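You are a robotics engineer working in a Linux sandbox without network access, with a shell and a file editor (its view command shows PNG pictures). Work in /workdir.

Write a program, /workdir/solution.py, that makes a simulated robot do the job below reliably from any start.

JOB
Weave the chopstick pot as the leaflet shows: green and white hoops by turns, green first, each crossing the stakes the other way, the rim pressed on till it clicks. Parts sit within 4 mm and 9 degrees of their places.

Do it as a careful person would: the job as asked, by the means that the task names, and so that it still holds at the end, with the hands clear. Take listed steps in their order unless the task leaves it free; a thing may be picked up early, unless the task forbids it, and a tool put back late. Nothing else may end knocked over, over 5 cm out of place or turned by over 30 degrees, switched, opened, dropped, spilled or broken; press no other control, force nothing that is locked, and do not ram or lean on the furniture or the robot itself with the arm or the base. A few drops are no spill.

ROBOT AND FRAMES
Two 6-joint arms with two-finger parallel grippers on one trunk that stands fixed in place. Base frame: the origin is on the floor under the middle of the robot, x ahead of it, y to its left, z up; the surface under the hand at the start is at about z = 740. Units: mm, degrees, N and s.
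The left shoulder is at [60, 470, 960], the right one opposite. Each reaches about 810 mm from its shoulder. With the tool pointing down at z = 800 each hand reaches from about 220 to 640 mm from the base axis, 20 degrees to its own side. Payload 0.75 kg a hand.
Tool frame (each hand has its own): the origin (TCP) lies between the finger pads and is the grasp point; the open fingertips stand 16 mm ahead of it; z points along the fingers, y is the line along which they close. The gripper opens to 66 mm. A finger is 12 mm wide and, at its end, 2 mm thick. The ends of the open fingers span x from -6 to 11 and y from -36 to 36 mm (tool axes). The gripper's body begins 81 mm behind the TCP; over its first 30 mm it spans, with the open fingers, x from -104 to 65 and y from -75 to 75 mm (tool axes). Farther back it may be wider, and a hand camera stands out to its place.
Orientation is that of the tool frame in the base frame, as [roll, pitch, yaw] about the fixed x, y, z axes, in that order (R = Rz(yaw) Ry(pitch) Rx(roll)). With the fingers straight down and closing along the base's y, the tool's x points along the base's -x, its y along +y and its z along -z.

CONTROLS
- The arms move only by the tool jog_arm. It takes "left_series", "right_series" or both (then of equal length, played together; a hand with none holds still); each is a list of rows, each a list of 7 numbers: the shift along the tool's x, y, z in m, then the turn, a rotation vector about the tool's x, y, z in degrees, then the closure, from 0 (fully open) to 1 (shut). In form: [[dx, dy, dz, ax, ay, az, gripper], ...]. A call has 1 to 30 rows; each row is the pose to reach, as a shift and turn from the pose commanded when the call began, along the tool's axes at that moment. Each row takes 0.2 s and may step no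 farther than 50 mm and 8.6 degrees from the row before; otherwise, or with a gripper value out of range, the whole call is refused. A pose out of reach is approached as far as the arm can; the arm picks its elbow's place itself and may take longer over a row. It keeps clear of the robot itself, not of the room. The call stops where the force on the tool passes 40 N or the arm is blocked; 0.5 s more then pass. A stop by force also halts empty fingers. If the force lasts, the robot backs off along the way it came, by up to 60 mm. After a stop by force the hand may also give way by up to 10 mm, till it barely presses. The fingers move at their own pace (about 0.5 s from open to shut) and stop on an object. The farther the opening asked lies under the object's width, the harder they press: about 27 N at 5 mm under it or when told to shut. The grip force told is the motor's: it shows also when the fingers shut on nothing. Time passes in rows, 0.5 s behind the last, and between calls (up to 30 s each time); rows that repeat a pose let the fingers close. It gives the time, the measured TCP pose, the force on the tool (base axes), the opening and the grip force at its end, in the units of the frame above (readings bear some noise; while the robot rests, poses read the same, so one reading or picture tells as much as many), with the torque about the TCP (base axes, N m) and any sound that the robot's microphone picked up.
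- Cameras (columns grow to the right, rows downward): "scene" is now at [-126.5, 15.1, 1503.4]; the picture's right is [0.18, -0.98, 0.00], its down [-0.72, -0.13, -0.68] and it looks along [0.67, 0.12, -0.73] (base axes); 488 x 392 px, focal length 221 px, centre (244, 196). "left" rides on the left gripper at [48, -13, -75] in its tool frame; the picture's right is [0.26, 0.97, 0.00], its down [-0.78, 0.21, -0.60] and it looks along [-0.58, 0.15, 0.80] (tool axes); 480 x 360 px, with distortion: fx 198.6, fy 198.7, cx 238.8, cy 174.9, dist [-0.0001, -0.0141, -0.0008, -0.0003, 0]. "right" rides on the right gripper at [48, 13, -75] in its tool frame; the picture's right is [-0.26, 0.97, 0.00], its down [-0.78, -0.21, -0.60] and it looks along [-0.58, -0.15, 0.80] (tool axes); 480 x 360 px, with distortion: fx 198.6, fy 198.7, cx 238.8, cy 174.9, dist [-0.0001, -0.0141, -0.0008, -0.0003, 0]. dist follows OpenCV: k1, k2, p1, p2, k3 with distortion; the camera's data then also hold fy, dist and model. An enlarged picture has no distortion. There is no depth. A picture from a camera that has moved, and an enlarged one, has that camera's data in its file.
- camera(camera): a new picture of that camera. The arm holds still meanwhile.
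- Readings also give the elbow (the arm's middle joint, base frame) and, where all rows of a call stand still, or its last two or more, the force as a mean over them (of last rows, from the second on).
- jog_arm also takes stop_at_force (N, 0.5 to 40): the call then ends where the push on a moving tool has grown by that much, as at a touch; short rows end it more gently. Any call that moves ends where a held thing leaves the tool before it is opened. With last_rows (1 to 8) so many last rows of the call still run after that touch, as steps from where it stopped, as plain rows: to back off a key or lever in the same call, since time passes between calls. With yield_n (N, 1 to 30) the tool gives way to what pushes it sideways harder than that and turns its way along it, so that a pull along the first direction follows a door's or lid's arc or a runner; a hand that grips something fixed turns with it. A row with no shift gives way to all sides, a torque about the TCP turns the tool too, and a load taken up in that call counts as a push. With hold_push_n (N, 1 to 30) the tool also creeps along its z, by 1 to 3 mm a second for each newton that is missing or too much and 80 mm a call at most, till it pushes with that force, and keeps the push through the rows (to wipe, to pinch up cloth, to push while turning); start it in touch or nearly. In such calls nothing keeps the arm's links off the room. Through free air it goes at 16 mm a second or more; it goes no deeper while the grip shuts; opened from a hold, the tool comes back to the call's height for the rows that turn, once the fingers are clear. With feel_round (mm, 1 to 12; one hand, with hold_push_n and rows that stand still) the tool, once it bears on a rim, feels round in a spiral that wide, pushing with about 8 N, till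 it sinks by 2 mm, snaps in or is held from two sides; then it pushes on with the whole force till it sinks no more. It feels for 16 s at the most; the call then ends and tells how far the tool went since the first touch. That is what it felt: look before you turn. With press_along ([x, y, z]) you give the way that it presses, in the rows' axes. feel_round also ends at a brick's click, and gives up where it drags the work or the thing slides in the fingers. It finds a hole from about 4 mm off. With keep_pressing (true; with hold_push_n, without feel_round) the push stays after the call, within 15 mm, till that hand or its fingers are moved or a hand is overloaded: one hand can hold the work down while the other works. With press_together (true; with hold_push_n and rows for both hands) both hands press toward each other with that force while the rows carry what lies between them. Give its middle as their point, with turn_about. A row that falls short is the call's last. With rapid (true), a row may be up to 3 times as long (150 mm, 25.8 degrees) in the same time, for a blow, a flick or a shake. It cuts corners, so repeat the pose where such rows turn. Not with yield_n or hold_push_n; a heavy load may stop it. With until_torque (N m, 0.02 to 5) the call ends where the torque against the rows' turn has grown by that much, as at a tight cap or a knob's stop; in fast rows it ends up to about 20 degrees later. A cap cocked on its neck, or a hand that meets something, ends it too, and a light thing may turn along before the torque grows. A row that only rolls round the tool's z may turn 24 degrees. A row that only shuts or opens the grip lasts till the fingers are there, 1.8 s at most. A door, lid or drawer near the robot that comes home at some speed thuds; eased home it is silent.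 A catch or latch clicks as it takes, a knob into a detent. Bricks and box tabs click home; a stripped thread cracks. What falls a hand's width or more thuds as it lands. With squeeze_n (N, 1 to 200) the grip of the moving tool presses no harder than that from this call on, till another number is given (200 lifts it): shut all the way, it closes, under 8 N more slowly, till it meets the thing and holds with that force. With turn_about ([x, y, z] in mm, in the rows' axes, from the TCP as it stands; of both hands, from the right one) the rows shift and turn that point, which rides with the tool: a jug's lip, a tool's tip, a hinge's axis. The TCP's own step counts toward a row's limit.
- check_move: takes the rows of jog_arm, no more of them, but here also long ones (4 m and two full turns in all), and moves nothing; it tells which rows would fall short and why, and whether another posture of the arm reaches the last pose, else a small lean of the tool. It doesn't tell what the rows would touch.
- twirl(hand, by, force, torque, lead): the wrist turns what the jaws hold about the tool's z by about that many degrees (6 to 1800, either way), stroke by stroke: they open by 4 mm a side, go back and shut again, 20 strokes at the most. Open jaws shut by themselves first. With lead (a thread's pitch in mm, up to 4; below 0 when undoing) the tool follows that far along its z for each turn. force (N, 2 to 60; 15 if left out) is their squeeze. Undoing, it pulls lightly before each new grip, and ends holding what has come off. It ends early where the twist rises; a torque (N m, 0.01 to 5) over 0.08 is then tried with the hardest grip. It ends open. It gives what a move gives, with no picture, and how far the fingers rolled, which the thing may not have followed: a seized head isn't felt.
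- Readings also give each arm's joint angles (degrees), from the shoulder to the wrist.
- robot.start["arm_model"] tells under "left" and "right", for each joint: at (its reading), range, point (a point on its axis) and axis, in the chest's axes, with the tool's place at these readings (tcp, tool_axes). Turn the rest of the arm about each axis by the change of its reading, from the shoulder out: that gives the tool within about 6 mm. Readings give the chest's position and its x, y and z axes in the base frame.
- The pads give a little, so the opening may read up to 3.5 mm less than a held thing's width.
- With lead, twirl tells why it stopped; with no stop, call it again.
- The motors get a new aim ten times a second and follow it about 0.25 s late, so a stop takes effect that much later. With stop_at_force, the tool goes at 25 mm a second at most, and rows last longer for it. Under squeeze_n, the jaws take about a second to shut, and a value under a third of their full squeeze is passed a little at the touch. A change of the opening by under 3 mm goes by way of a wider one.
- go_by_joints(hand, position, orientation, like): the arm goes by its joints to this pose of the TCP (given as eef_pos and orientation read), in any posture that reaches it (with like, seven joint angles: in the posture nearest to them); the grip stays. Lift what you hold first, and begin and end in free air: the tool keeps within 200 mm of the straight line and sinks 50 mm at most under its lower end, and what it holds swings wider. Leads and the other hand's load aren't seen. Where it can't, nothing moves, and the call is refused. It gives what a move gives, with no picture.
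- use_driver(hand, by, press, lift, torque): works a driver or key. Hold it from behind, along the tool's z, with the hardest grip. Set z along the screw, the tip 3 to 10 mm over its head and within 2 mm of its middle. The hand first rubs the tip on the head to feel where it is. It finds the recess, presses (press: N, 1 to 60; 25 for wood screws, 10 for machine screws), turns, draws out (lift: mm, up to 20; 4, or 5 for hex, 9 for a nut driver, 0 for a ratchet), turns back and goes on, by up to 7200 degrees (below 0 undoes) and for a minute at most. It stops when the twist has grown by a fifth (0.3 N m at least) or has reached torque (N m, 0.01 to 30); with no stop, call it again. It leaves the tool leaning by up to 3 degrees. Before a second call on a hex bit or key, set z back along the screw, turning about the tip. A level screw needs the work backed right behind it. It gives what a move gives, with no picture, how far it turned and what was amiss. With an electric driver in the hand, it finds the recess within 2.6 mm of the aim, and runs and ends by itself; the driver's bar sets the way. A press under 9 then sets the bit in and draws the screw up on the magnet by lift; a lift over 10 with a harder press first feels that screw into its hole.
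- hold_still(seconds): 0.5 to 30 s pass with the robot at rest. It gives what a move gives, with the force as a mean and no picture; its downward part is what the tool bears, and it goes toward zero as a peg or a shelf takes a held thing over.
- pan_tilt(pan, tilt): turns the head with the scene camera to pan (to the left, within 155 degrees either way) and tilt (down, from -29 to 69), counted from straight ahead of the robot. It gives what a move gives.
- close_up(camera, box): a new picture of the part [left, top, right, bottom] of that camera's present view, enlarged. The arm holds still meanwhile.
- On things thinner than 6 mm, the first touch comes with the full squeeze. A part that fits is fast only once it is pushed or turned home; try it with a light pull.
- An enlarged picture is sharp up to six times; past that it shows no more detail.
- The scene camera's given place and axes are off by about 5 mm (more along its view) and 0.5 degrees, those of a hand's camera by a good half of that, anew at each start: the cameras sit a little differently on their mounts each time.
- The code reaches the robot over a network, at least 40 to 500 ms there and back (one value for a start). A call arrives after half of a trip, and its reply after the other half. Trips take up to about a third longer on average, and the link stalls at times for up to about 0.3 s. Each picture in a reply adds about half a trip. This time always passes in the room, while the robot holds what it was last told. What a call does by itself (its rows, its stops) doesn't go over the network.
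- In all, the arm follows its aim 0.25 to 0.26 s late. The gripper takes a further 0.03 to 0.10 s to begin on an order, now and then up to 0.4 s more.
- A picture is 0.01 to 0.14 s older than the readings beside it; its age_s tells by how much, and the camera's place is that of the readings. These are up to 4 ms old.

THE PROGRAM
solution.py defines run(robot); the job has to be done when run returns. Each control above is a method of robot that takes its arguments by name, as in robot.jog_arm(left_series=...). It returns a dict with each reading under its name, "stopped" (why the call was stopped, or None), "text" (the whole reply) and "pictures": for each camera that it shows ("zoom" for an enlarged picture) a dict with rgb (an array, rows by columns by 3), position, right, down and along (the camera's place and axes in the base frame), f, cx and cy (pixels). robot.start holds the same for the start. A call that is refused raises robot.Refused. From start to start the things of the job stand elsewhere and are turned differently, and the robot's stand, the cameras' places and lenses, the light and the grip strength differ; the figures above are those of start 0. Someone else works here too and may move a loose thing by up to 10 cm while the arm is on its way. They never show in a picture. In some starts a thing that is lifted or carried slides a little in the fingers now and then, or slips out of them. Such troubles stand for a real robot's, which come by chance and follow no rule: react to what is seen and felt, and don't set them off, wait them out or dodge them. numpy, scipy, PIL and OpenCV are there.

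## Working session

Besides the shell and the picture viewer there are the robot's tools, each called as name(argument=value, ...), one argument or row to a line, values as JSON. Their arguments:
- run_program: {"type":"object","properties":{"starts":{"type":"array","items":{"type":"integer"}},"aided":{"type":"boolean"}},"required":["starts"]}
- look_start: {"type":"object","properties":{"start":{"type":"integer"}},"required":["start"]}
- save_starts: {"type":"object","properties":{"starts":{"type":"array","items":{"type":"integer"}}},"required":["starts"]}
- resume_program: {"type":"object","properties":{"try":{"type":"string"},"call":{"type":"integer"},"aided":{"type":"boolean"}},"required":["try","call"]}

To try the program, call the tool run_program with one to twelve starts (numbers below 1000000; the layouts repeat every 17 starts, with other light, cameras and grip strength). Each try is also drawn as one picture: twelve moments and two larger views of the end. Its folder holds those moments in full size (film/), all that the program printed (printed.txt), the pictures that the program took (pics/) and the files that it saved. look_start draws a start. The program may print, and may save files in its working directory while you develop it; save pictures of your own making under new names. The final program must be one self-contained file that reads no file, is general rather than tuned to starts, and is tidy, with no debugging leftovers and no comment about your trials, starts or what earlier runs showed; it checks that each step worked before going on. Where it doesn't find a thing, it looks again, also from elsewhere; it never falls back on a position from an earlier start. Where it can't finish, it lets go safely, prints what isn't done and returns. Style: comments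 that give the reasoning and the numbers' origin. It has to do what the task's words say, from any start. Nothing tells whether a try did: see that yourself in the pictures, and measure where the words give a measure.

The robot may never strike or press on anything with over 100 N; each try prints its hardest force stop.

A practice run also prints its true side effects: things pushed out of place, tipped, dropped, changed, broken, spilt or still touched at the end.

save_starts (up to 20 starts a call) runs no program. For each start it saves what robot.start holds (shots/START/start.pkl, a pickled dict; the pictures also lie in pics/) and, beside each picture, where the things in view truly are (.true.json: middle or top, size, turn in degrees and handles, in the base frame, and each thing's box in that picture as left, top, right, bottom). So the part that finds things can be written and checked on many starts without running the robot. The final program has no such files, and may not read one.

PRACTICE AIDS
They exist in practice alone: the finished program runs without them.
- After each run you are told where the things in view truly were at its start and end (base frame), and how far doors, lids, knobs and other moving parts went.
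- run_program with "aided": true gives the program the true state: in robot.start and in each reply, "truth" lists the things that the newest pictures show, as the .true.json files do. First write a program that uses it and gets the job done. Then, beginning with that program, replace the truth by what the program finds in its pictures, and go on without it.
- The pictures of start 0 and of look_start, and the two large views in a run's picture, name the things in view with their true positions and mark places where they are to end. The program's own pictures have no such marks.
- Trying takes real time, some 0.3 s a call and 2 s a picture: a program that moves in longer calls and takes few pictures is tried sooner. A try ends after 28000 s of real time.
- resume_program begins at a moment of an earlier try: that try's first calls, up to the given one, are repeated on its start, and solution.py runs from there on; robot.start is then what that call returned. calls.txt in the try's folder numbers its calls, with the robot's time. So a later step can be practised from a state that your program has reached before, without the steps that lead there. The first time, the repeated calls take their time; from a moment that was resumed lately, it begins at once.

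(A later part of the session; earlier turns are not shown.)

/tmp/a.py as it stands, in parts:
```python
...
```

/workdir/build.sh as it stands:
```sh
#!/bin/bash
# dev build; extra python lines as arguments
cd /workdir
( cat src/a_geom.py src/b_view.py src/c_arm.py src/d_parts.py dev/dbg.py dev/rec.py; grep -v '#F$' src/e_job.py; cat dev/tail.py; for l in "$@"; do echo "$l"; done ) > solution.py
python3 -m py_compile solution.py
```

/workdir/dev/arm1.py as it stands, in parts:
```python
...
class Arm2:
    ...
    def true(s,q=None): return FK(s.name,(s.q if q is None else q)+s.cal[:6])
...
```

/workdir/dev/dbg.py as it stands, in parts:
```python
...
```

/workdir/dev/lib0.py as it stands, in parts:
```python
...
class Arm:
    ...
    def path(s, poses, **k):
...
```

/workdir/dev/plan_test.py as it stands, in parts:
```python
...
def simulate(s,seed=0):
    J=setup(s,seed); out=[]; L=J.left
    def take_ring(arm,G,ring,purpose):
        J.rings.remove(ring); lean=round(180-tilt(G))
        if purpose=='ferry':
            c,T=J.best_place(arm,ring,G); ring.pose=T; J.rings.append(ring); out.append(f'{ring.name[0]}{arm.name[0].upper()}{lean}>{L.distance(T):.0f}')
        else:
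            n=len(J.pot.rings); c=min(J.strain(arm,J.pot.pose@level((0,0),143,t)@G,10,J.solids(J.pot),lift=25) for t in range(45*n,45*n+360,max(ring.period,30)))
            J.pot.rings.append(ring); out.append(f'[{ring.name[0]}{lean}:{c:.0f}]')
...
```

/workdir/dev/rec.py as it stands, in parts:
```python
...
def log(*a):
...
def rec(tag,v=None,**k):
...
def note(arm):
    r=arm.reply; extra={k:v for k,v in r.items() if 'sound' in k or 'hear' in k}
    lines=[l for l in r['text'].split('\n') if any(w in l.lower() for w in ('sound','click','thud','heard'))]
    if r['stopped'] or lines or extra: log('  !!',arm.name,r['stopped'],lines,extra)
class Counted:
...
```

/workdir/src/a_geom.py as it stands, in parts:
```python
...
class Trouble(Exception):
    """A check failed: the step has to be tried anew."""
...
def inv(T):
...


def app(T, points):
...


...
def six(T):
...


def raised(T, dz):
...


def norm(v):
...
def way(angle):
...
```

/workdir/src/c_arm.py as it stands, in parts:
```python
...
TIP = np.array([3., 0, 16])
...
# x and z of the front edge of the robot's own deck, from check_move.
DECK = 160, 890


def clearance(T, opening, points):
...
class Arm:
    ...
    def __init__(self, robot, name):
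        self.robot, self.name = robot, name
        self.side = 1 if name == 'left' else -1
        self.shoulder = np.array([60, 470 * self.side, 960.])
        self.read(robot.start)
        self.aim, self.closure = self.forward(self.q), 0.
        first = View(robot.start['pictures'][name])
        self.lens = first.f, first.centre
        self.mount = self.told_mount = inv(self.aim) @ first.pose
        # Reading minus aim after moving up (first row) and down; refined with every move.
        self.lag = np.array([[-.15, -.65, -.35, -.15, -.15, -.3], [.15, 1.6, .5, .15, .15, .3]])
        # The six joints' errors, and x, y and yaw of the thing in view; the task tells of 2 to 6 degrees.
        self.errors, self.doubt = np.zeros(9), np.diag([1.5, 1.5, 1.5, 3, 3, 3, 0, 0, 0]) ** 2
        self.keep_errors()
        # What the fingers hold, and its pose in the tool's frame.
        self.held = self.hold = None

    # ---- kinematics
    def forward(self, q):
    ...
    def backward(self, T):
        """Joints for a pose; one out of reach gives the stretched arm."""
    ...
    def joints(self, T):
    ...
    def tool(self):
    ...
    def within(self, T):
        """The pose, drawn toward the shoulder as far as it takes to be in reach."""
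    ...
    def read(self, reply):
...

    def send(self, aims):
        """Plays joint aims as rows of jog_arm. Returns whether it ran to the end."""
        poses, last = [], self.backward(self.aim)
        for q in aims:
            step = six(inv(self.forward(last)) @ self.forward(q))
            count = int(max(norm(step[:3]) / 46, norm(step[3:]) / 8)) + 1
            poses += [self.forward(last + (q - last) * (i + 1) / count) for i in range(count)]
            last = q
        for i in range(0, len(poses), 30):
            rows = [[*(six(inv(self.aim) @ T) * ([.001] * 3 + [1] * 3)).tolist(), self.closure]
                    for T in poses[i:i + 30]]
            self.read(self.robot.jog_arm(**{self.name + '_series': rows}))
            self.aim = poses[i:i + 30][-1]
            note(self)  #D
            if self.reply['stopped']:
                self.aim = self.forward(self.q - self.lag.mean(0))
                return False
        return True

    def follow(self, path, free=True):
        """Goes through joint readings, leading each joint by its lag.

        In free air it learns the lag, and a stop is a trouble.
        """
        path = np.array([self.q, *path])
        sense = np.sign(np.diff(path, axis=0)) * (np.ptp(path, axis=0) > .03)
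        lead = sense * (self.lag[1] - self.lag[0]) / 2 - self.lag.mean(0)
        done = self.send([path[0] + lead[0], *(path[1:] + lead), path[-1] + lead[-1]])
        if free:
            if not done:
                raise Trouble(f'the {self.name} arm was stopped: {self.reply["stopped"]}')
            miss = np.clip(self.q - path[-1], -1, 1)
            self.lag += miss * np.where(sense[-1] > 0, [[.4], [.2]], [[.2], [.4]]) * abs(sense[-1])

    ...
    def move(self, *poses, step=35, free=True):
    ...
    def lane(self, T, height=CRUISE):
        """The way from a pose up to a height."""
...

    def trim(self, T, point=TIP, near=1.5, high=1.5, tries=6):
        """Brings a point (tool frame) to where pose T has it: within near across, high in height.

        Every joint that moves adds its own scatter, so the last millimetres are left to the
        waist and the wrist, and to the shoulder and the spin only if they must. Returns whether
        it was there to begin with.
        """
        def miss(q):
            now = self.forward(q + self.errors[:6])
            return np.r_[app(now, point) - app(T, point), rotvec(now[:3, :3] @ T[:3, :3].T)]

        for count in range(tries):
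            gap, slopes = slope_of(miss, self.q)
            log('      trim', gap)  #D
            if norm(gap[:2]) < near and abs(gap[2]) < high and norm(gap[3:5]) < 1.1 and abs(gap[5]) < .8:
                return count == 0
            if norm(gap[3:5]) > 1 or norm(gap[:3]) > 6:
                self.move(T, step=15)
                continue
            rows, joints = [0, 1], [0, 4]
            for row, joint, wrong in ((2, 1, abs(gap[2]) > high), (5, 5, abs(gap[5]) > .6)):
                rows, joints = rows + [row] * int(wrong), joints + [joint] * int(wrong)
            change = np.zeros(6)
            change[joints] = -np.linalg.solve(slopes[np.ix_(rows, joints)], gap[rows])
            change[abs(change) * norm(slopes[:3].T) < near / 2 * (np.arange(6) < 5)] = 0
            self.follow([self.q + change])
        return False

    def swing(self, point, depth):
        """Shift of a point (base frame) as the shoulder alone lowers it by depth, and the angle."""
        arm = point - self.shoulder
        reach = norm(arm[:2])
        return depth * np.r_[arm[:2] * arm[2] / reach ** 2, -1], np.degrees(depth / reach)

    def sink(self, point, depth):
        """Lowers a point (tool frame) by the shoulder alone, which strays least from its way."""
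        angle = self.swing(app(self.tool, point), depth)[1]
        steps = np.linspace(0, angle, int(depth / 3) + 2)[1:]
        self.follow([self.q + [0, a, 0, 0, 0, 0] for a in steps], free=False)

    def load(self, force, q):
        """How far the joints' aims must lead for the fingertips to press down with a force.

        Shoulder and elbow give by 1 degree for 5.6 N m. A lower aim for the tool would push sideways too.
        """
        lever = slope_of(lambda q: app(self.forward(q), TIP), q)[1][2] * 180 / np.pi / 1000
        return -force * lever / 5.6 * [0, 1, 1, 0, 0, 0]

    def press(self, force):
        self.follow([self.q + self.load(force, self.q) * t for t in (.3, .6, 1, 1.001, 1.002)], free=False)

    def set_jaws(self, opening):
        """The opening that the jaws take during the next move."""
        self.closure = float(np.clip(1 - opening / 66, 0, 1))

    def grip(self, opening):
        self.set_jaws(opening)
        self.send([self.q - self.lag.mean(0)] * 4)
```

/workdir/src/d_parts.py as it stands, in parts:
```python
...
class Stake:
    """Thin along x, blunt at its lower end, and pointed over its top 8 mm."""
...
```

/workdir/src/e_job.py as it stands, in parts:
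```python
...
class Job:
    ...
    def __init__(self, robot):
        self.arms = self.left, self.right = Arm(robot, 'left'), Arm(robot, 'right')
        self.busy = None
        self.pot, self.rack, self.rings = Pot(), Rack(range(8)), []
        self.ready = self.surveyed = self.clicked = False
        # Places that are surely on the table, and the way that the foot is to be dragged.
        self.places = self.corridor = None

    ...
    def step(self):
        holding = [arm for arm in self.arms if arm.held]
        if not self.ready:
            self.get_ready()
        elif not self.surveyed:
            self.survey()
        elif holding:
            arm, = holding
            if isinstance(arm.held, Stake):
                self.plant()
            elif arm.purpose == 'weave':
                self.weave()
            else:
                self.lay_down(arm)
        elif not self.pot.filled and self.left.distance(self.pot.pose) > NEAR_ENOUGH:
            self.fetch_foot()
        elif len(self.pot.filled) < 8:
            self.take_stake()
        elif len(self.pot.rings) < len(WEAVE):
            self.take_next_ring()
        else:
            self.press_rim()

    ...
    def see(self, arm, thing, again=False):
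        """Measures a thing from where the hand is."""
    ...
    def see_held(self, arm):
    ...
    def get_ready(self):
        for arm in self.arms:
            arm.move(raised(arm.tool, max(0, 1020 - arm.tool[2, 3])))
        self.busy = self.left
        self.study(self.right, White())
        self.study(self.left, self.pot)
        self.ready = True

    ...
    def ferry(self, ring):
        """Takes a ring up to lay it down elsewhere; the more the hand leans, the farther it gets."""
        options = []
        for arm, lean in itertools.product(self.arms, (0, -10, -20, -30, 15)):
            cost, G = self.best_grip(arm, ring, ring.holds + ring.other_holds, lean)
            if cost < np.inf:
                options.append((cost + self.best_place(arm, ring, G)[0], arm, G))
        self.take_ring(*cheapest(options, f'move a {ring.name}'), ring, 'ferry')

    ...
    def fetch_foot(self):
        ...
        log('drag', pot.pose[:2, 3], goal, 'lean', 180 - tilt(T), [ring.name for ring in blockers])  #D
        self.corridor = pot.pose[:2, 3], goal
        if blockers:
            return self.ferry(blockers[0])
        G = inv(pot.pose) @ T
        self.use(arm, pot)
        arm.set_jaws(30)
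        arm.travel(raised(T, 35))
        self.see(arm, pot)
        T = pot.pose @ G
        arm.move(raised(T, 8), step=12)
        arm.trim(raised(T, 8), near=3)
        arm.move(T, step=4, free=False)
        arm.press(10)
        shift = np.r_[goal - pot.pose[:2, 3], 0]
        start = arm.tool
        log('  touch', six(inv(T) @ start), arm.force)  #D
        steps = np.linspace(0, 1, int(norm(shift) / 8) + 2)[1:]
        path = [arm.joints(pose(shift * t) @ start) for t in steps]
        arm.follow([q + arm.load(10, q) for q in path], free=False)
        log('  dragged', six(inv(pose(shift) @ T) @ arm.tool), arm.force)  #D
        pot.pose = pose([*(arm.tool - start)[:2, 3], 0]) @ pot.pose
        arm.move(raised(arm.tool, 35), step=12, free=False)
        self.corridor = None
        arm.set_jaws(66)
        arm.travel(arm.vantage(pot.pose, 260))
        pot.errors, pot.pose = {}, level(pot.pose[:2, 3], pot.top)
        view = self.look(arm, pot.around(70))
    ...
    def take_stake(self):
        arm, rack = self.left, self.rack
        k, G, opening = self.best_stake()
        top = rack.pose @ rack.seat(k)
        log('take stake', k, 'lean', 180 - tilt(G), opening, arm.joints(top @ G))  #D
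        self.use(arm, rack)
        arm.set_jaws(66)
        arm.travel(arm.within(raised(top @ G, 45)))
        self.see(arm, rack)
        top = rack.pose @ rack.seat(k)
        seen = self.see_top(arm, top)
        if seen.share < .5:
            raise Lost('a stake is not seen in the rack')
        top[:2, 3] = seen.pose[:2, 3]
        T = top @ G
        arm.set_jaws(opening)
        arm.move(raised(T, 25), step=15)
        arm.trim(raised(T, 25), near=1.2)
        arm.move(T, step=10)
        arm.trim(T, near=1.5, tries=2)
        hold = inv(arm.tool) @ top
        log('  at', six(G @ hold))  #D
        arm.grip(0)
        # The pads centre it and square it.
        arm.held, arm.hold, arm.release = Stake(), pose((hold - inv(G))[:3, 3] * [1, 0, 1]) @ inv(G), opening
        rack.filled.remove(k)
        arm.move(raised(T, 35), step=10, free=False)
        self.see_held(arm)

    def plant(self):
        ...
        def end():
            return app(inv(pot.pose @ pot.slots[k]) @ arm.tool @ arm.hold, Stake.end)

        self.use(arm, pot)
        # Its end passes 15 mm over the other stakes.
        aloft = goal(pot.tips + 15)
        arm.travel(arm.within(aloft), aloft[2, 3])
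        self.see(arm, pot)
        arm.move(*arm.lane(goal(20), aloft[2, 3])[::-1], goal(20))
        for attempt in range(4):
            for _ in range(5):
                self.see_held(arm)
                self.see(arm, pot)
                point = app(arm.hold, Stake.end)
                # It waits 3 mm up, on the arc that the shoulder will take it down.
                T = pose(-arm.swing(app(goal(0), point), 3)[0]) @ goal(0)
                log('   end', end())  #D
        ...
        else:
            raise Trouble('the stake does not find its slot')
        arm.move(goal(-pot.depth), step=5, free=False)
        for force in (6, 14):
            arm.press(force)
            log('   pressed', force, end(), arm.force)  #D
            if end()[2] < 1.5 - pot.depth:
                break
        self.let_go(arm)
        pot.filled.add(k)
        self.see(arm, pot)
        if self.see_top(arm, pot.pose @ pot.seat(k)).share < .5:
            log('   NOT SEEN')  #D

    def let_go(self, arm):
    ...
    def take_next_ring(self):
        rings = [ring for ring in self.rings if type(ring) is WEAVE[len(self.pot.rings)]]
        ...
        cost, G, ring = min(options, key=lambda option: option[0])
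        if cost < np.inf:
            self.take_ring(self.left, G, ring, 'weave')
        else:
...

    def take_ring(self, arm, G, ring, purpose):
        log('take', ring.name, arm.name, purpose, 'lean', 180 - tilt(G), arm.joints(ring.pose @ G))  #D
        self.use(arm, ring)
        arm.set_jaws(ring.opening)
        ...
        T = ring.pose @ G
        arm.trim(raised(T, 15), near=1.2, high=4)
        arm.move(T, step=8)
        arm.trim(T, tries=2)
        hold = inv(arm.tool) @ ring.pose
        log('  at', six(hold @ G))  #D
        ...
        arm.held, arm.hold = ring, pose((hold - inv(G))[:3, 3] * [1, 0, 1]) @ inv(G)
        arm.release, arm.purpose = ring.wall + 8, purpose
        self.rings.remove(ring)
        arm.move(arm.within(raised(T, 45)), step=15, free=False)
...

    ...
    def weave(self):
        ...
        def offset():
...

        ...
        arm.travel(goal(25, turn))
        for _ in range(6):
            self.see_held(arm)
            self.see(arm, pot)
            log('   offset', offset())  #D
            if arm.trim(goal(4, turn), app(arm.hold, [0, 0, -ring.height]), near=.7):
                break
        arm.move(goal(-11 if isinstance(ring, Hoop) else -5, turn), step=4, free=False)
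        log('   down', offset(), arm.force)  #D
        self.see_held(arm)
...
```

```bash
cd /workdir && cat >> /tmp/a.py <<'EOF'
R=load('019_start5')
for d in R[::2]:
    dq=d['q']-d['q0']-d['d']; print(d['call'],d['style'],dq,six(inv(A.forward(d['q0']+d['d']))@A.forward(d['q'])))
EOF
python3 /tmp/a.py | tail -39 | cut -c1-110; sed -n 60,97p runs/019_start5/calls.txt | tr '\n' ';'
```

```text
7 A [-0.11  0.05  0.1   0.28 -0.22 -0.26] [-0.31 -0.07  0.9  -0.2  -0.2  -0.1 ]
9 A [-0.11  0.17  0.02  0.23 -0.18 -0.26] [-0.34 -0.37  1.5  -0.2  -0.1  -0.09]
11 A [-0.17  0.22  0.21  0.35 -0.24 -0.35] [ 0.3  -0.03  2.9  -0.4   0.   -0.09]
13 A [-0.15 -0.08  0.39  0.37 -0.33 -0.33] [ 0.54  0.35  1.3  -0.3  -0.2  -0.1 ]
15 A [-0.06  0.14  0.27  0.37 -0.43 -0.14] [-0.55  0.55  2.5  -0.3  -0.2   0.  ]
17 A [-0.01 -0.2   0.67  0.33 -0.63 -0.08] [ 0.23  1.38  1.8  -0.2  -0.3   0.  ]
19 A [-0.16  0.07  0.33  0.41 -0.29 -0.25] [ 0.44  0.36  2.3  -0.4  -0.1   0.  ]
21 C [-0.01  0.13  0.41  0.43 -0.13 -0.17] [ 0.61  1.94  3.1  -0.57  0.14 -0.06]
23 C [-0.1   0.19  0.13  0.23 -0.21 -0.17] [-0.02 -0.06  2.2  -0.25 -0.02 -0.02]
25 C [ 0.01 -0.01  0.03  0.37 -0.02 -0.01] [-0.58  1.17  0.1  -0.31 -0.18  0.07]
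27 C [-0.07  0.27 -0.04  0.43 -0.14 -0.13] [-0.99  0.5   2.   -0.41 -0.13  0.03]
29 C [-0.    0.03  0.09  0.33 -0.23  0.07] [-0.88  0.79  0.7  -0.22 -0.26  0.14]
31 C [ 0.04 -0.05  0.34  0.46 -0.3   0.01] [-0.49  1.86  1.3  -0.38 -0.24  0.08]
33 D [-0.23  0.02  0.36  0.41 -0.4  -0.19] [ 0.46 -0.25  2.   -0.33 -0.22  0.13]
35 D [-0.    0.14  0.42  0.22 -0.32 -0.03] [ 0.4   1.07  3.3  -0.3   0.1   0.02]
37 D [-0.08  0.08  0.31  0.39 -0.18 -0.09] [ 0.36  1.01  2.2  -0.43 -0.01  0.08]
39 D [-0.12  0.03  0.26  0.36 -0.26 -0.05] [ 0.14  0.39  1.6  -0.32 -0.14  0.15]
41 D [-0.18 -0.13  0.39  0.38 -0.36 -0.17] [ 0.55  0.11  0.9  -0.27 -0.27  0.1 ]
43 D [-0.13  0.31  0.32  0.33  0.07 -0.16] [ 1.52  0.99  4.1  -0.62  0.44  0.04]
45 D [-0.01 -0.04  0.36  0.23 -0.25 -0.13] [ 0.36  1.03  1.5  -0.23 -0.05 -0.07]
47 F [-0.13 -0.01  0.49  0.48 -0.36 -0.12] [ 0.58  1.    2.41 -0.46 -0.14  0.12]
49 F [-0.1   0.01  0.31  0.32 -0.13 -0.13] [ 0.72  0.76  1.7  -0.37  0.01  0.04]
51 F [ 0.03  0.05  0.49  0.3  -0.39 -0.03] [ 0.19  1.57  2.9  -0.33 -0.02  0.01]
53 F [ 0.06  0.18  0.32  0.29 -0.12  0.03] [ 0.21  1.87  3.1  -0.44  0.19  0.04]
55 F [-0.06  0.05  0.36  0.27 -0.27 -0.13] [ 0.42  0.7   2.2  -0.29 -0.02 -0.  ]
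57 F [-0.11 -0.05  0.48  0.23 -0.43 -0.24] [ 0.65  0.29  2.   -0.19 -0.12 -0.08]
59 G [-0.06  0.18  0.42  0.55 -0.31 -0.18] [ 0.12  1.66  3.6  -0.61 -0.02  0.01]
61 G [ 0.08  0.02  0.53  0.59 -0.25 -0.08] [ 0.06  3.09  2.8  -0.64 -0.03 -0.03]
63 G [-0.18  0.07  0.66  0.53 -0.26 -0.33] [ 1.76  1.4   3.89 -0.68  0.14 -0.02]
65 G [0.06 0.08 0.52 0.51 0.02 0.07] [ 1.05  3.2   3.31 -0.74  0.29  0.12]
67 G [ 0.03  0.05  0.52  0.59 -0.37 -0.1 ] [-0.11  2.54  3.1  -0.6  -0.11  0.01]
69 G [-0.04  0.08  0.43  0.61 -0.01 -0.15] [ 0.84  2.51  2.8  -0.76  0.13  0.03]
71 G [ 0.07 -0.04  0.7   0.57 -0.31  0.01] [ 0.63  3.27  3.2  -0.66  0.02  0.07]
75 E [ 0.1  -0.01  1.24  1.05 -0.79 -0.03] [ 0.54  5.31  6.19 -1.1  -0.12  0.13]
79 E [-0.17  0.08  0.52  0.92 -0.37 -0.3 ] [ 0.14  2.09  3.3  -0.89 -0.25  0.08]
83 E [-0.02  0.21  0.96  0.91 -0.94 -0.15] [-0.34  3.19  6.6  -0.88 -0.24  0.08]
87 E [-0.13  0.13  1.28  0.88 -0.77 -0.28] [ 1.97  3.32  7.51 -1.06  0.12  0.07]
91 E [ 0.08  0.11  0.87  0.71 -0.71  0.05] [-0.16  3.49  5.3  -0.73 -0.12  0.13]
95 E [-0.13  0.18  1.15  1.02 -0.91 -0.14] [ 0.76  3.19  7.31 -1.07 -0.13  0.23]
60 168.0 s jog_arm;61 170.1 s jog_arm;62 172.2 s jog_arm;63 174.3 s jog_arm;64 176.4 s jog_arm;65 178.5 s jog_arm;66 180.6 s jog_arm;67 182.7 s jog_arm;68 184.7 s jog_arm;69 186.8 s jog_arm;70 188.9 s jog_arm;71 191.0 s jog_arm;72 192.7 s jog_arm;73 194.2 s jog_arm;74 195.9 s jog_arm;75 197.8 s jog_arm;76 199.5 s jog_arm;77 201.0 s jog_arm;78 202.7 s jog_arm;79 204.6 s jog_arm;80 206.2 s jog_arm;81 207.8 s jog_arm;82 209.4 s jog_arm;83 211.3 s jog_arm;84 213.0 s jog_arm;85 214.5 s jog_arm;86 216.2 s jog_arm;87 218.1 s jog_arm;88 219.8 s jog_arm;89 221.3 s jog_arm;90 223.0 s jog_arm;91 224.8 s jog_arm;92 226.6 s jog_arm;93 228.0 s jog_arm;94 229.7 s jog_arm;95 231.6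 s jog_arm;96 233.3 s jog_arm;97 234.8 s jog_arm;
```

```bash
cd /workdir && python3 - <<'EOF'
import json,glob
f=sorted(glob.glob('shots/3/pics/*.true.json')); print(f)
d=json.load(open(f[0])); d=d if isinstance(d,list) else d.get('things',d)
for t in d[:4]: print(t)
print([t for t in d if 'hoop' in t['name']][:1])
EOF
grep -h "stake middle" runs/017_start3/*.txt | head -3; python3 dev/show.py 017_start3 "t in ('end',) and 55<c<110" 6 0.6 1
```

```text
['shots/3/pics/000_left.true.json', 'shots/3/pics/000_right.true.json', 'shots/3/pics/000_scene.true.json']
{'name': 'wooden pot foot', 'centre': [465.0, 210.0, 753.0], 'size': [100.0, 100.0, 26.0], 'yaw': 4.0, 'tilt': 0, 'foot_top_z': [740.0, 766.0], 'box': [217, 128, 264, 174]}
{'name': 'bamboo stake', 'centre': [331.0, 222.0, 821.0], 'size': [3.0, 11.0, 151.0], 'yaw': -115.0, 'tilt': 1, 'foot_top_z': [746.0, 897.0], 'box': [267, 91, 282, 117]}
{'name': 'bamboo stake', 'centre': [321.0, 200.0, 821.0], 'size': [3.0, 11.0, 151.0], 'yaw': -115.0, 'tilt': 1, 'foot_top_z': [746.0, 897.0], 'box': [254, 80, 270, 106]}
{'name': 'bamboo stake', 'centre': [307.0, 172.0, 821.0], 'size': [3.0, 11.0, 151.0], 'yaw': -115.0, 'tilt': 1, 'foot_top_z': [746.0, 897.0], 'box': [241, 67, 249, 86]}
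[{'name': 'strap hoop', 'centre': [260.0, 345.0, 747.0], 'size': [84.0, 84.0, 15.0], 'yaw': -77.0, 'tilt': 0, 'foot_top_z': [740.0, 755.0], 'box': [318, 39, 372, 95]}]
7
```

View /tmp/m.png

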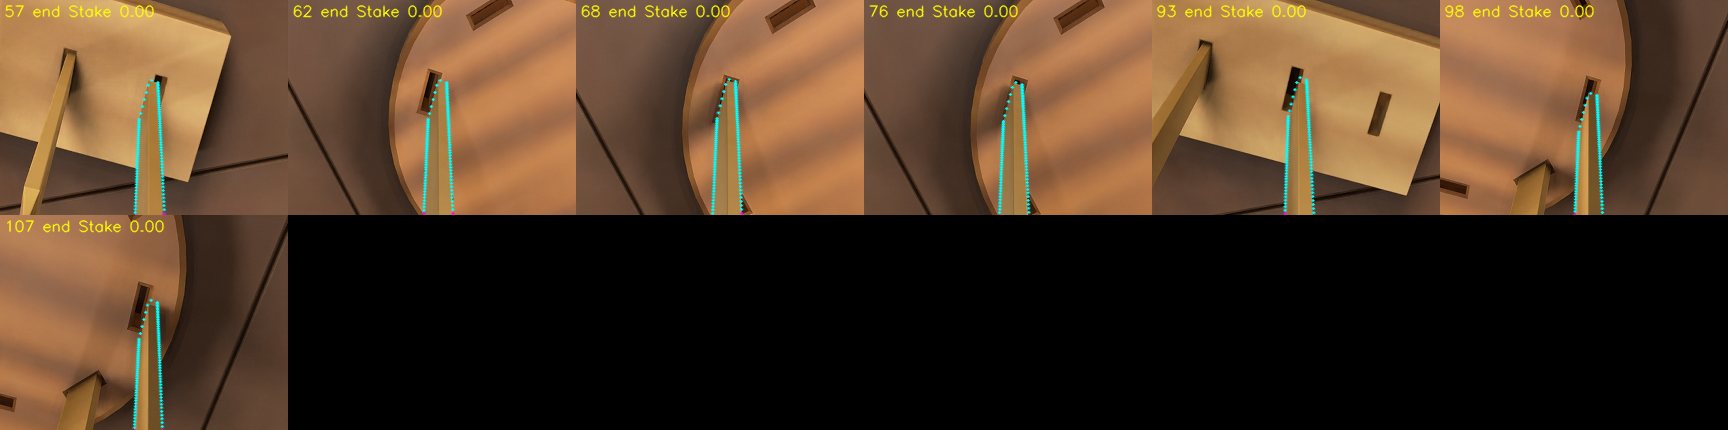

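```bash
cd /workdir && python3 - <<'EOF'
import re
s=open('src/c_arm.py').read()
a=s.index("    def trim(self"); b=s.index("    def load(self")
s=s[:a]+'''    def swing(self, point, depth):
        """Where a point (base frame) gets as the shoulder alone lowers it by depth, and the joints' change."""
        arm = point - self.shoulder
        reach = norm(arm[:2])
        return point + depth * np.r_[arm[:2] * arm[2] / reach ** 2, -1], SHOULDER * np.degrees(depth / reach)

    def trim(self, T, point=TIP, near=1.2, height=0, tries=5):
        """Brings a point (tool frame) to where pose T has it, or to where it can sink there from that height.

        On small steps the joints stick and then jump by 3 mm. A dying wobble leaves each in the middle
        of its play instead, with a scatter of .6 mm; the shoulder comes from above, as it will go on.
        Returns whether it got within near.
        """
        goal = app(T, point)
        target = self.joints(T) - self.swing(goal, height)[1]
        for _ in range(tries):
            sag, play = self.lag.mean(0), (self.lag[1] - self.lag[0]) / 2
            wobble = np.array([(play + size) * sense for size, sense in zip(
                (.5, .4, .3, .2, .1, 0, 0, 0), (-1, 1, -1, 1, -1, 1, 0, 0))])
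            wobble[:, 1] = play[1] * np.array([-1, -1, -1, 1, 1, 1, 1, 1]) - [.9, .9, .9, .9, .45, 0, 0, 0]
            if not self.send(target - sag + wobble):
                raise Trouble(f'the {self.name} arm was stopped: {self.reply["stopped"]}')
            self.lag += .5 * np.clip(self.q - target, -1, 1)
            now = app(self.tool, point)
            miss = self.swing(now, now[2] - goal[2])[0] - goal
            log('      trim', miss[:2], now[2] - goal[2] - height, self.q - target); rec('mv', kind='trim', aim=target - sag, q=self.q, arm=self.name)  #D
            if norm(miss) < near and abs(now[2] - goal[2] - height) < 2:
                return True
        return False

    def sink(self, point, depth):
        """Lowers a point (tool frame) by the shoulder alone, which strays least from its way."""
        change = self.swing(app(self.tool, point), depth)[1]
        aim = self.backward(self.aim)
        aim[1] = self.q[1] - self.lag[0, 1]
        self.send([aim + change * t for t in [*np.linspace(0, 1, int(depth / 3.5) + 2)[1:], 1]])

'''+s[b:]
s=s.replace("DECK = 160, 890\n","DECK = 160, 890\nSHOULDER = np.eye(6)[1]\n")
s=s.replace("self.aim = self.forward(self.q - self.lag.mean(0))\n                return False","self.aim = self.forward(self.q)\n                return False")
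s=s.replace('''        # What the fingers hold, and its pose in the tool's frame.
        self.held = self.hold = None
''','''        # What the fingers hold, its pose in the tool's frame, and the opening that lets it go.
        self.held = self.hold = self.release = None
''')
s=s.replace("np.array([[-.15, -.65, -.35, -.15, -.15, -.3], [.15, 1.6, .5, .15, .15, .3]])","np.array([[-.15, -.2, 0, -.15, -.2, -.3], [.15, 2., .85, .15, .1, .3]])")
s=s.replace('''            miss = np.clip(self.q - path[-1], -1, 1)
''','''            rec('mv', kind='move', aim=path[-1] + lead[-1], q=self.q, sense=sense[-1], target=path[-1], arm=self.name)  #D
            miss = np.clip(self.q - path[-1], -1, 1)
''')
s=s.replace('''    def send(self, aims):''','''    def rise(self):
        """Goes up by the one control that takes a pose outright; from then on the aim is known."""
        self.aim = self.within(raised(self.forward(self.q), max(5, 1025 - self.tool[2, 3])))
        angles = Rotation.from_matrix(self.aim[:3, :3]).as_euler('xyz', degrees=True)
        self.read(self.robot.go_by_joints(hand=self.name, position=self.aim[:3, 3].tolist(), orientation=angles.tolist(),
                                          like=list(self.reply[self.name + '_joint angles'])))
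        log('rise', self.name, self.q - self.backward(self.aim))  #D

    def send(self, aims):''')
open('src/c_arm.py','w').write(s)

s=open('src/e_job.py').read()
s=s.replace("            arm.move(raised(arm.tool, max(0, 1020 - arm.tool[2, 3])))\n","            arm.rise()\n")
s=s.replace("        self.ready = self.surveyed = self.clicked = False\n","        self.ready = self.surveyed = self.clicked = self.ferrying = False\n")
s=s.replace("elif arm.purpose == 'weave':","elif not self.ferrying:")
s=s.replace("        arm.release, arm.purpose = ring.wall + 8, purpose\n","        arm.release, self.ferrying = ring.wall + 8, ferrying\n")
s=s.replace("ring, 'ferry')","ring, ferrying=True)").replace("ring, 'weave')","ring)").replace("def take_ring(self, arm, G, ring, purpose):","def take_ring(self, arm, G, ring, ferrying=False):").replace("arm.name, purpose, 'lean'","arm.name, ferrying, 'lean'")
s=s.replace('''        arm.move(raised(T, 8), step=12)
        arm.trim(raised(T, 8), near=3)
''','''        arm.move(raised(T, 10), step=12)
        arm.trim(raised(T, 10), near=3)
''')
s=s.replace('''        arm.move(raised(T, 25), step=15)
        arm.trim(raised(T, 25), near=1.2)
        arm.move(T, step=10)
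        arm.trim(T, near=1.5, tries=2)
''','''        arm.move(raised(T, 28), step=15)
        arm.trim(raised(T, 28))
        arm.move(T, step=10)
''')
s=s.replace('''        arm.move(raised(T, 35), step=10, free=False)
        self.see_held(arm)
''','''        arm.move(raised(T, 35), step=10, free=False)
        log('  lifted', arm.opening)  #D
''')
a=s.index("        arm.move(*arm.lane(goal(20)"); b=s.index("        self.let_go(arm)\n        pot.filled.add(k)")
s=s[:a]+'''        arm.move(*arm.lane(goal(12), aloft[2, 3])[::-1], goal(12))
        for attempt in range(10):
            self.see_held(arm)
            self.see(arm, pot)
            point = app(arm.hold, Stake.end)
            if not arm.trim(goal(0), point, near=.65, height=7):
                continue
            log('   end', end())  #D
            arm.sink(point, end()[2] + 5)
            log('   sunk', end(), arm.force)  #D
            if end()[2] < -1.5:
                break
            self.see(arm, pot); self.see_held(arm); log('   blocked', end())  #D
            arm.move(goal(10), step=8, free=False)
        else:
            raise Trouble('the stake does not find its slot')
        arm.move(goal(2 - pot.depth), step=5, free=False)
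        log('   in', end(), arm.force)  #D
        for force in (10, 18):
            arm.press(force)
            log('   pressed', force, end(), arm.force)  #D
            if end()[2] < 2.5 - pot.depth:
                break
'''+s[b:]
s=s.replace('''        arm.trim(raised(T, 15), near=1.2, high=4)
        arm.move(T, step=8)
        arm.trim(T, tries=2)
''','''        arm.trim(raised(T, 15))
        arm.move(T, step=8)
''')
s=s.replace('''        for _ in range(6):
            self.see_held(arm)
            self.see(arm, pot)
            log('   offset', offset())  #D
            if arm.trim(goal(4, turn), app(arm.hold, [0, 0, -ring.height]), near=.7):
                break
        arm.move(goal(-11 if isinstance(ring, Hoop) else -5, turn), step=4, free=False)
''','''        self.see(arm, pot)
        arm.move(goal(10, turn), step=10)
        for _ in range(4):
            self.see_held(arm)
            self.see(arm, pot)
            log('   offset', offset())  #D
            point = app(arm.hold, [0, 0, -ring.height])
            if arm.trim(goal(-3, turn), point, near=1, height=9):
                break
        log('   poised', offset())  #D
        arm.sink(point, offset()[2] + (11 if isinstance(ring, Hoop) else 6))
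''')
open('src/e_job.py','w').write(s)
s=open('dev/rec.py').read()
s=s.replace("lines=[l for l in r['text'].split('\\n') if any(w in l.lower() for w in ('sound','click','thud','heard'))]","lines=[l for l in r['text'].split('\\n') if not l.startswith(('left_','right_','time_s','chest','head pan','left joints','right joints'))]")
open('dev/rec.py','w').write(s)
s=open('dev/plan_test.py').read()
s=s.replace("def take_ring(arm,G,ring,purpose):","def take_ring(arm,G,ring,ferrying=False):").replace("if purpose=='ferry':","if ferrying:")
open('dev/plan_test.py','w').write(s)
EOF
python3 -c "
import pickle; d=pickle.load(open('/workdir/shots/3/start.pkl','rb')); print(d.keys()); print(d['text'][:1500])"; ./build.sh
```

```text
dict_keys(['stopped', 'text', 'time_s', 'left_eef_pos', 'left_orientation', 'left_contact_force', 'left_moment', 'left_gripper_width', 'left_gripper_force', 'left_joint angles', 'left_elbow', 'right_eef_pos', 'right_orientation', 'right_contact_force', 'right_moment', 'right_gripper_width', 'right_gripper_force', 'right_joint angles', 'right_elbow', 'chest position', 'chest axes', 'head pan, tilt', 'pictures', 'arm_model'])
time_s: 0.0
left_eef_pos: [316.2, 160.7, 1063.5]
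left_orientation: [179.5, -0.4, 179.9]
left_contact_force: [-0.8, 0.2, -0.1]
left_moment: [-0.05, 0.0, -0.02]
left_gripper_width: 65.9
left_gripper_force: 0.0
left_joint angles: [50.4, 8.7, 0.0, 78.3, 0.0, 93.6, 50.3]
left_elbow: [127.1, 390.2, 1247.1]
right_eef_pos: [278.2, -81.5, 1061.2]
right_orientation: [-179.4, -0.3, -179.9]
right_contact_force: [0.3, 0.4, -0.6]
right_moment: [0.03, 0.02, -0.03]
right_gripper_width: 65.8
right_gripper_force: 0.0
right_joint angles: [60.7, 18.2, 0.0, 65.2, 0.0, 97.3, 60.5]
right_elbow: [132.7, -337.9, 1227.2]
chest position: [-0.2, -0.1, 960.1]
chest axes: [[1.0, 0.0, 0.0], [0.0, 1.0, 0.0], [0.0, 0.0, 1.0]]
head pan, tilt: [1.5, 51.1]
```

run_program(
  starts=[3,5,8,14],
)

```text
start 3: the program ran to its end; ended at 1293 s after 699 calls; force stops 0; side effects: pot stake is still touched; picture: runs/020_start3/film.png
truly, at the start (base frame, mm): wooden pot foot middle [465.0, 210.0, 753.0], turned 4.0 degrees; bamboo stake middle [331.0, 222.0, 821.0], turned -115.0 degrees; bamboo stake middle [321.0, 200.0, 821.0], turned -115.0 degrees; bamboo stake middle [307.0, 172.0, 821.0], turned -115.0 degrees; bamboo stake middle [297.0, 149.0, 821.0], turned -115.0 degrees; bamboo stake middle [284.0, 121.0, 821.0], turned -115.0 degrees; bamboo stake middle [273.0, 99.0, 821.0], turned -115.0 degrees; bamboo stake middle [262.0, 73.0, 821.0], turned -115.0 degrees; bamboo stake middle [248.0, 45.0, 821.0], turned -115.0 degrees; strap hoop middle [260.0, 345.0, 747.0], turned -77.0 degrees; strap hoop middle [293.0, -44.0, 747.0], turned -84.0 degrees; strap hoop middle [310.0, 471.0, 747.0], turned 74.0 degrees; strap hoop middle [274.0, -171.0, 747.0], turned -36.0 degrees; strap hoop middle [450.0, 367.0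, 747.0], turned 12.0 degrees; strap hoop middle [412.0, -49.0, 747.0], turned 170.0 degrees; strap hoop middle [575.0, 571.0, 747.0], turned -77.0 degrees
truly, at the end (base frame, mm): wooden pot foot middle [464.0, 210.0, 753.0], turned 7.0 degrees; bamboo stake middle [494.0, 186.0, 819.0], turned -38.0 degrees; bamboo stake middle [502.0, 215.0, 819.0], turned 7.0 degrees; bamboo stake middle [469.0, 172.0, 819.0], turned -84.0 degrees; bamboo stake middle [488.0, 240.0, 819.0], turned -128.0 degrees; bamboo stake middle [441.0, 181.0, 819.0], turned -128.0 degrees; bamboo stake middle [460.0, 248.0, 819.0], turned -83.0 degrees; bamboo stake middle [322.0, 479.0, 948.0], turned -88.0 degrees; bamboo stake middle [260.0, 60.0, 821.0], turned -116.0 degrees; strap hoop middle [260.0, 345.0, 747.0], turned -77.0 degrees; strap hoop middle [293.0, -44.0, 747.0], turned -84.0 degrees; strap hoop middle [310.0, 471.0, 747.0], turned 74.0 degrees; strap hoop middle [274.0, -171.0, 747.0], turned -36.0 degrees; strap hoop middle [450.0, 367.0, 747.0], turned 12.0 degrees; strap hoop middle [412.0, -49.0, 747.0], turned 170.0 degrees; strap hoop middle [575.0, 571.0, 747.0], turned -77.0 degrees
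the stake does not find its slot
the stake does not find its slot
the stake is not seen in the fingers
the stake is not seen in the fingers
calls 699 time 1292.7

start 5: the program ran to its end; ended at 1498 s after 786 calls; force stops 0; side effects: none; picture: runs/020_start5/film.png
truly, at the start (base frame, mm): wooden pot foot middle [582.0, 120.0, 753.0], turned -68.0 degrees; bamboo stake middle [445.0, 201.0, 821.0], turned -92.0 degrees; bamboo stake middle [444.0, 176.0, 821.0], turned -92.0 degrees; bamboo stake middle [443.0, 145.0, 821.0], turned -92.0 degrees; bamboo stake middle [442.0, 120.0, 821.0], turned -92.0 degrees; bamboo stake middle [441.0, 89.0, 821.0], turned -92.0 degrees; bamboo stake middle [441.0, 64.0, 821.0], turned -92.0 degrees; bamboo stake middle [440.0, 36.0, 821.0], turned -92.0 degrees; bamboo stake middle [439.0, 5.0, 821.0], turned -92.0 degrees; strap hoop middle [354.0, 283.0, 747.0], turned -88.0 degrees; strap hoop middle [320.0, 0.0, 747.0], turned -63.0 degrees; strap hoop middle [327.0, 408.0, 747.0], turned 79.0 degrees; strap hoop middle [335.0, -292.0, 747.0], turned 54.0 degrees; strap hoop middle [532.0, 367.0, 747.0], turned 155.0 degrees; strap hoop middle [446.0, -115.0, 747.0], turned -14.0 degrees; strap hoop middle [493.0, 499.0, 747.0], turned -46.0 degrees
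truly, at the end (base frame, mm): wooden pot foot middle [522.0, 265.0, 753.0], turned -54.0 degrees; bamboo stake middle [561.0, 260.0, 819.0], turned 171.0 degrees; bamboo stake middle [491.0, 241.0, 820.0], turned -144.0 degrees; bamboo stake middle [484.0, 272.0, 819.0], turned 171.0 degrees; strap hoop middle [522.0, 266.0, 803.0], turned -99.0 degrees; strap hoop middle [522.0, 264.0, 788.0], turned -54.0 degrees; strap hoop middle [518.0, 266.0, 863.0], turned 82.0 degrees; strap hoop middle [522.0, 265.0, 848.0], turned 126.0 degrees; strap hoop middle [523.0, 265.0, 833.0], turned 82.0 degrees; strap hoop middle [523.0, 265.0, 818.0], turned 36.0 degrees; strap hoop middle [522.0, 265.0, 773.0], turned -100.0 degrees; strap hoop middle [524.0, 262.0, 878.0], turned 125.0 degrees; pot rim middle [602.0, -42.0, 747.0], turned 22.0 degrees; steel bar middle [325.0, -490.0, 746.0], turned -93.0 degrees; long strap middle [490.0, -483.0, 753.0], turned -90.0 degrees; long strap middle [490.0, -529.0, 753.0], turned -88.0 degrees
the stake does not find its slot
the white hoop is not where it was
the foot is not where it was
the rim is not seen in the fingers
calls 786 time 1497.8

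start 8: the program ran to its end; ended at 744 s after 466 calls; force stops 0; side effects: pot stake is still touched; picture: runs/020_start8/film.png
truly, at the start (base frame, mm): wooden pot foot middle [404.0, 167.0, 753.0], turned 152.0 degrees; bamboo stake middle [250.0, 304.0, 821.0], turned -99.0 degrees; bamboo stake middle [246.0, 280.0, 821.0], turned -99.0 degrees; bamboo stake middle [241.0, 249.0, 821.0], turned -99.0 degrees; bamboo stake middle [237.0, 225.0, 821.0], turned -99.0 degrees; bamboo stake middle [232.0, 194.0, 821.0], turned -99.0 degrees; bamboo stake middle [228.0, 170.0, 821.0], turned -99.0 degrees; bamboo stake middle [223.0, 142.0, 821.0], turned -99.0 degrees; bamboo stake middle [218.0, 111.0, 821.0], turned -99.0 degrees; strap hoop middle [250.0, 431.0, 747.0], turned -109.0 degrees; strap hoop middle [259.0, 0.0, 747.0], turned -90.0 degrees; strap hoop middle [250.0, 642.0, 747.0], turned -157.0 degrees; strap hoop middle [246.0, -212.0, 747.0], turned -113.0 degrees; strap hoop middle [400.0, 341.0, 747.0], turned 136.0 degrees; strap hoop middle [380.0, 18.0, 747.0], turned 149.0 degrees; strap hoop middle [412.0, 532.0, 747.0], turned -43.0 degrees
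truly, at the end (base frame, mm): wooden pot foot middle [404.0, 167.0, 753.0], turned 152.0 degrees; bamboo stake middle [328.0, 479.0, 945.0], turned -88.0 degrees; bamboo stake middle [246.0, 278.0, 821.0], turned -100.0 degrees; bamboo stake middle [241.0, 246.0, 821.0], turned -100.0 degrees; bamboo stake middle [237.0, 223.0, 821.0], turned -100.0 degrees; bamboo stake middle [231.0, 190.0, 821.0], turned -100.0 degrees; bamboo stake middle [228.0, 167.0, 821.0], turned -100.0 degrees; bamboo stake middle [223.0, 140.0, 821.0], turned -100.0 degrees; bamboo stake middle [218.0, 108.0, 821.0], turned -100.0 degrees; strap hoop middle [250.0, 431.0, 747.0], turned -109.0 degrees; strap hoop middle [259.0, 0.0, 747.0], turned -90.0 degrees; strap hoop middle [250.0, 642.0, 747.0], turned -157.0 degrees; strap hoop middle [246.0, -212.0, 747.0], turned -113.0 degrees; strap hoop middle [400.0, 341.0, 747.0], turned 136.0 degrees; strap hoop middle [380.0, 18.0, 747.0], turned 149.0 degrees; strap hoop middle [412.0, 532.0, 747.0], turned -43.0 degrees
the stake does not find its slot
the stake does not find its slot
the stake does not find its slot
the stake does not find its slot
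calls 466 time 744.3

start 14: the program ran to its end; ended at 1801 s after 758 calls; force stops 0; side effects: pot hoop is still touched; picture: runs/020_start14/film.png
truly, at the start (base frame, mm): wooden pot foot middle [454.0, 93.0, 753.0], turned 69.0 degrees; bamboo stake middle [275.0, 176.0, 821.0], turned -90.0 degrees; bamboo stake middle [275.0, 152.0, 821.0], turned -90.0 degrees; bamboo stake middle [275.0, 120.0, 821.0], turned -90.0 degrees; bamboo stake middle [275.0, 96.0, 821.0], turned -90.0 degrees; bamboo stake middle [275.0, 64.0, 821.0], turned -90.0 degrees; bamboo stake middle [275.0, 40.0, 821.0], turned -90.0 degrees; bamboo stake middle [275.0, 12.0, 821.0], turned -90.0 degrees; bamboo stake middle [275.0, -20.0, 821.0], turned -90.0 degrees; strap hoop middle [296.0, 299.0, 747.0], turned -151.0 degrees; strap hoop middle [269.0, -121.0, 747.0], turned 82.0 degrees; strap hoop middle [361.0, 463.0, 747.0], turned -20.0 degrees; strap hoop middle [335.0, -252.0, 747.0], turned -20.0 degrees; strap hoop middle [454.0, 247.0, 747.0], turned -171.0 degrees; strap hoop middle [423.0, -129.0, 747.0], turned 16.0 degrees; strap hoop middle [482.0, 373.0, 747.0], turned 11.0 degrees
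truly, at the end (base frame, mm): wooden pot foot middle [397.0, 121.0, 753.0], turned 69.0 degrees; bamboo stake middle [413.0, 87.0, 820.0], turned -66.0 degrees; bamboo stake middle [433.0, 108.0, 819.0], turned 159.0 degrees; bamboo stake middle [383.0, 85.0, 819.0], turned -111.0 degrees; bamboo stake middle [434.0, 138.0, 819.0], turned -156.0 degrees; bamboo stake middle [363.0, 106.0, 819.0], turned -156.0 degrees; bamboo stake middle [411.0, 157.0, 819.0], turned -111.0 degrees; bamboo stake middle [360.0, 135.0, 819.0], turned 159.0 degrees; bamboo stake middle [381.0, 155.0, 820.0], turned 114.0 degrees; strap hoop middle [397.0, 121.0, 803.0], turned 164.0 degrees; strap hoop middle [397.0, 121.0, 788.0], turned 114.0 degrees; strap hoop middle [361.0, 463.0, 747.0], turned -20.0 degrees; strap hoop middle [330.0, 501.0, 1017.0], turned 51.0 degrees; strap hoop middle [396.0, 122.0, 773.0], turned 159.0 degrees; strap hoop middle [394.0, 120.0, 818.0], turned 113.0 degrees; strap hoop middle [394.0, 121.0, 837.0], turned 23.0 degrees
the foot is not where it was
the foot is not where it was
the foot is not where it was
the foot is not where it was
calls 758 time 1801.1
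```

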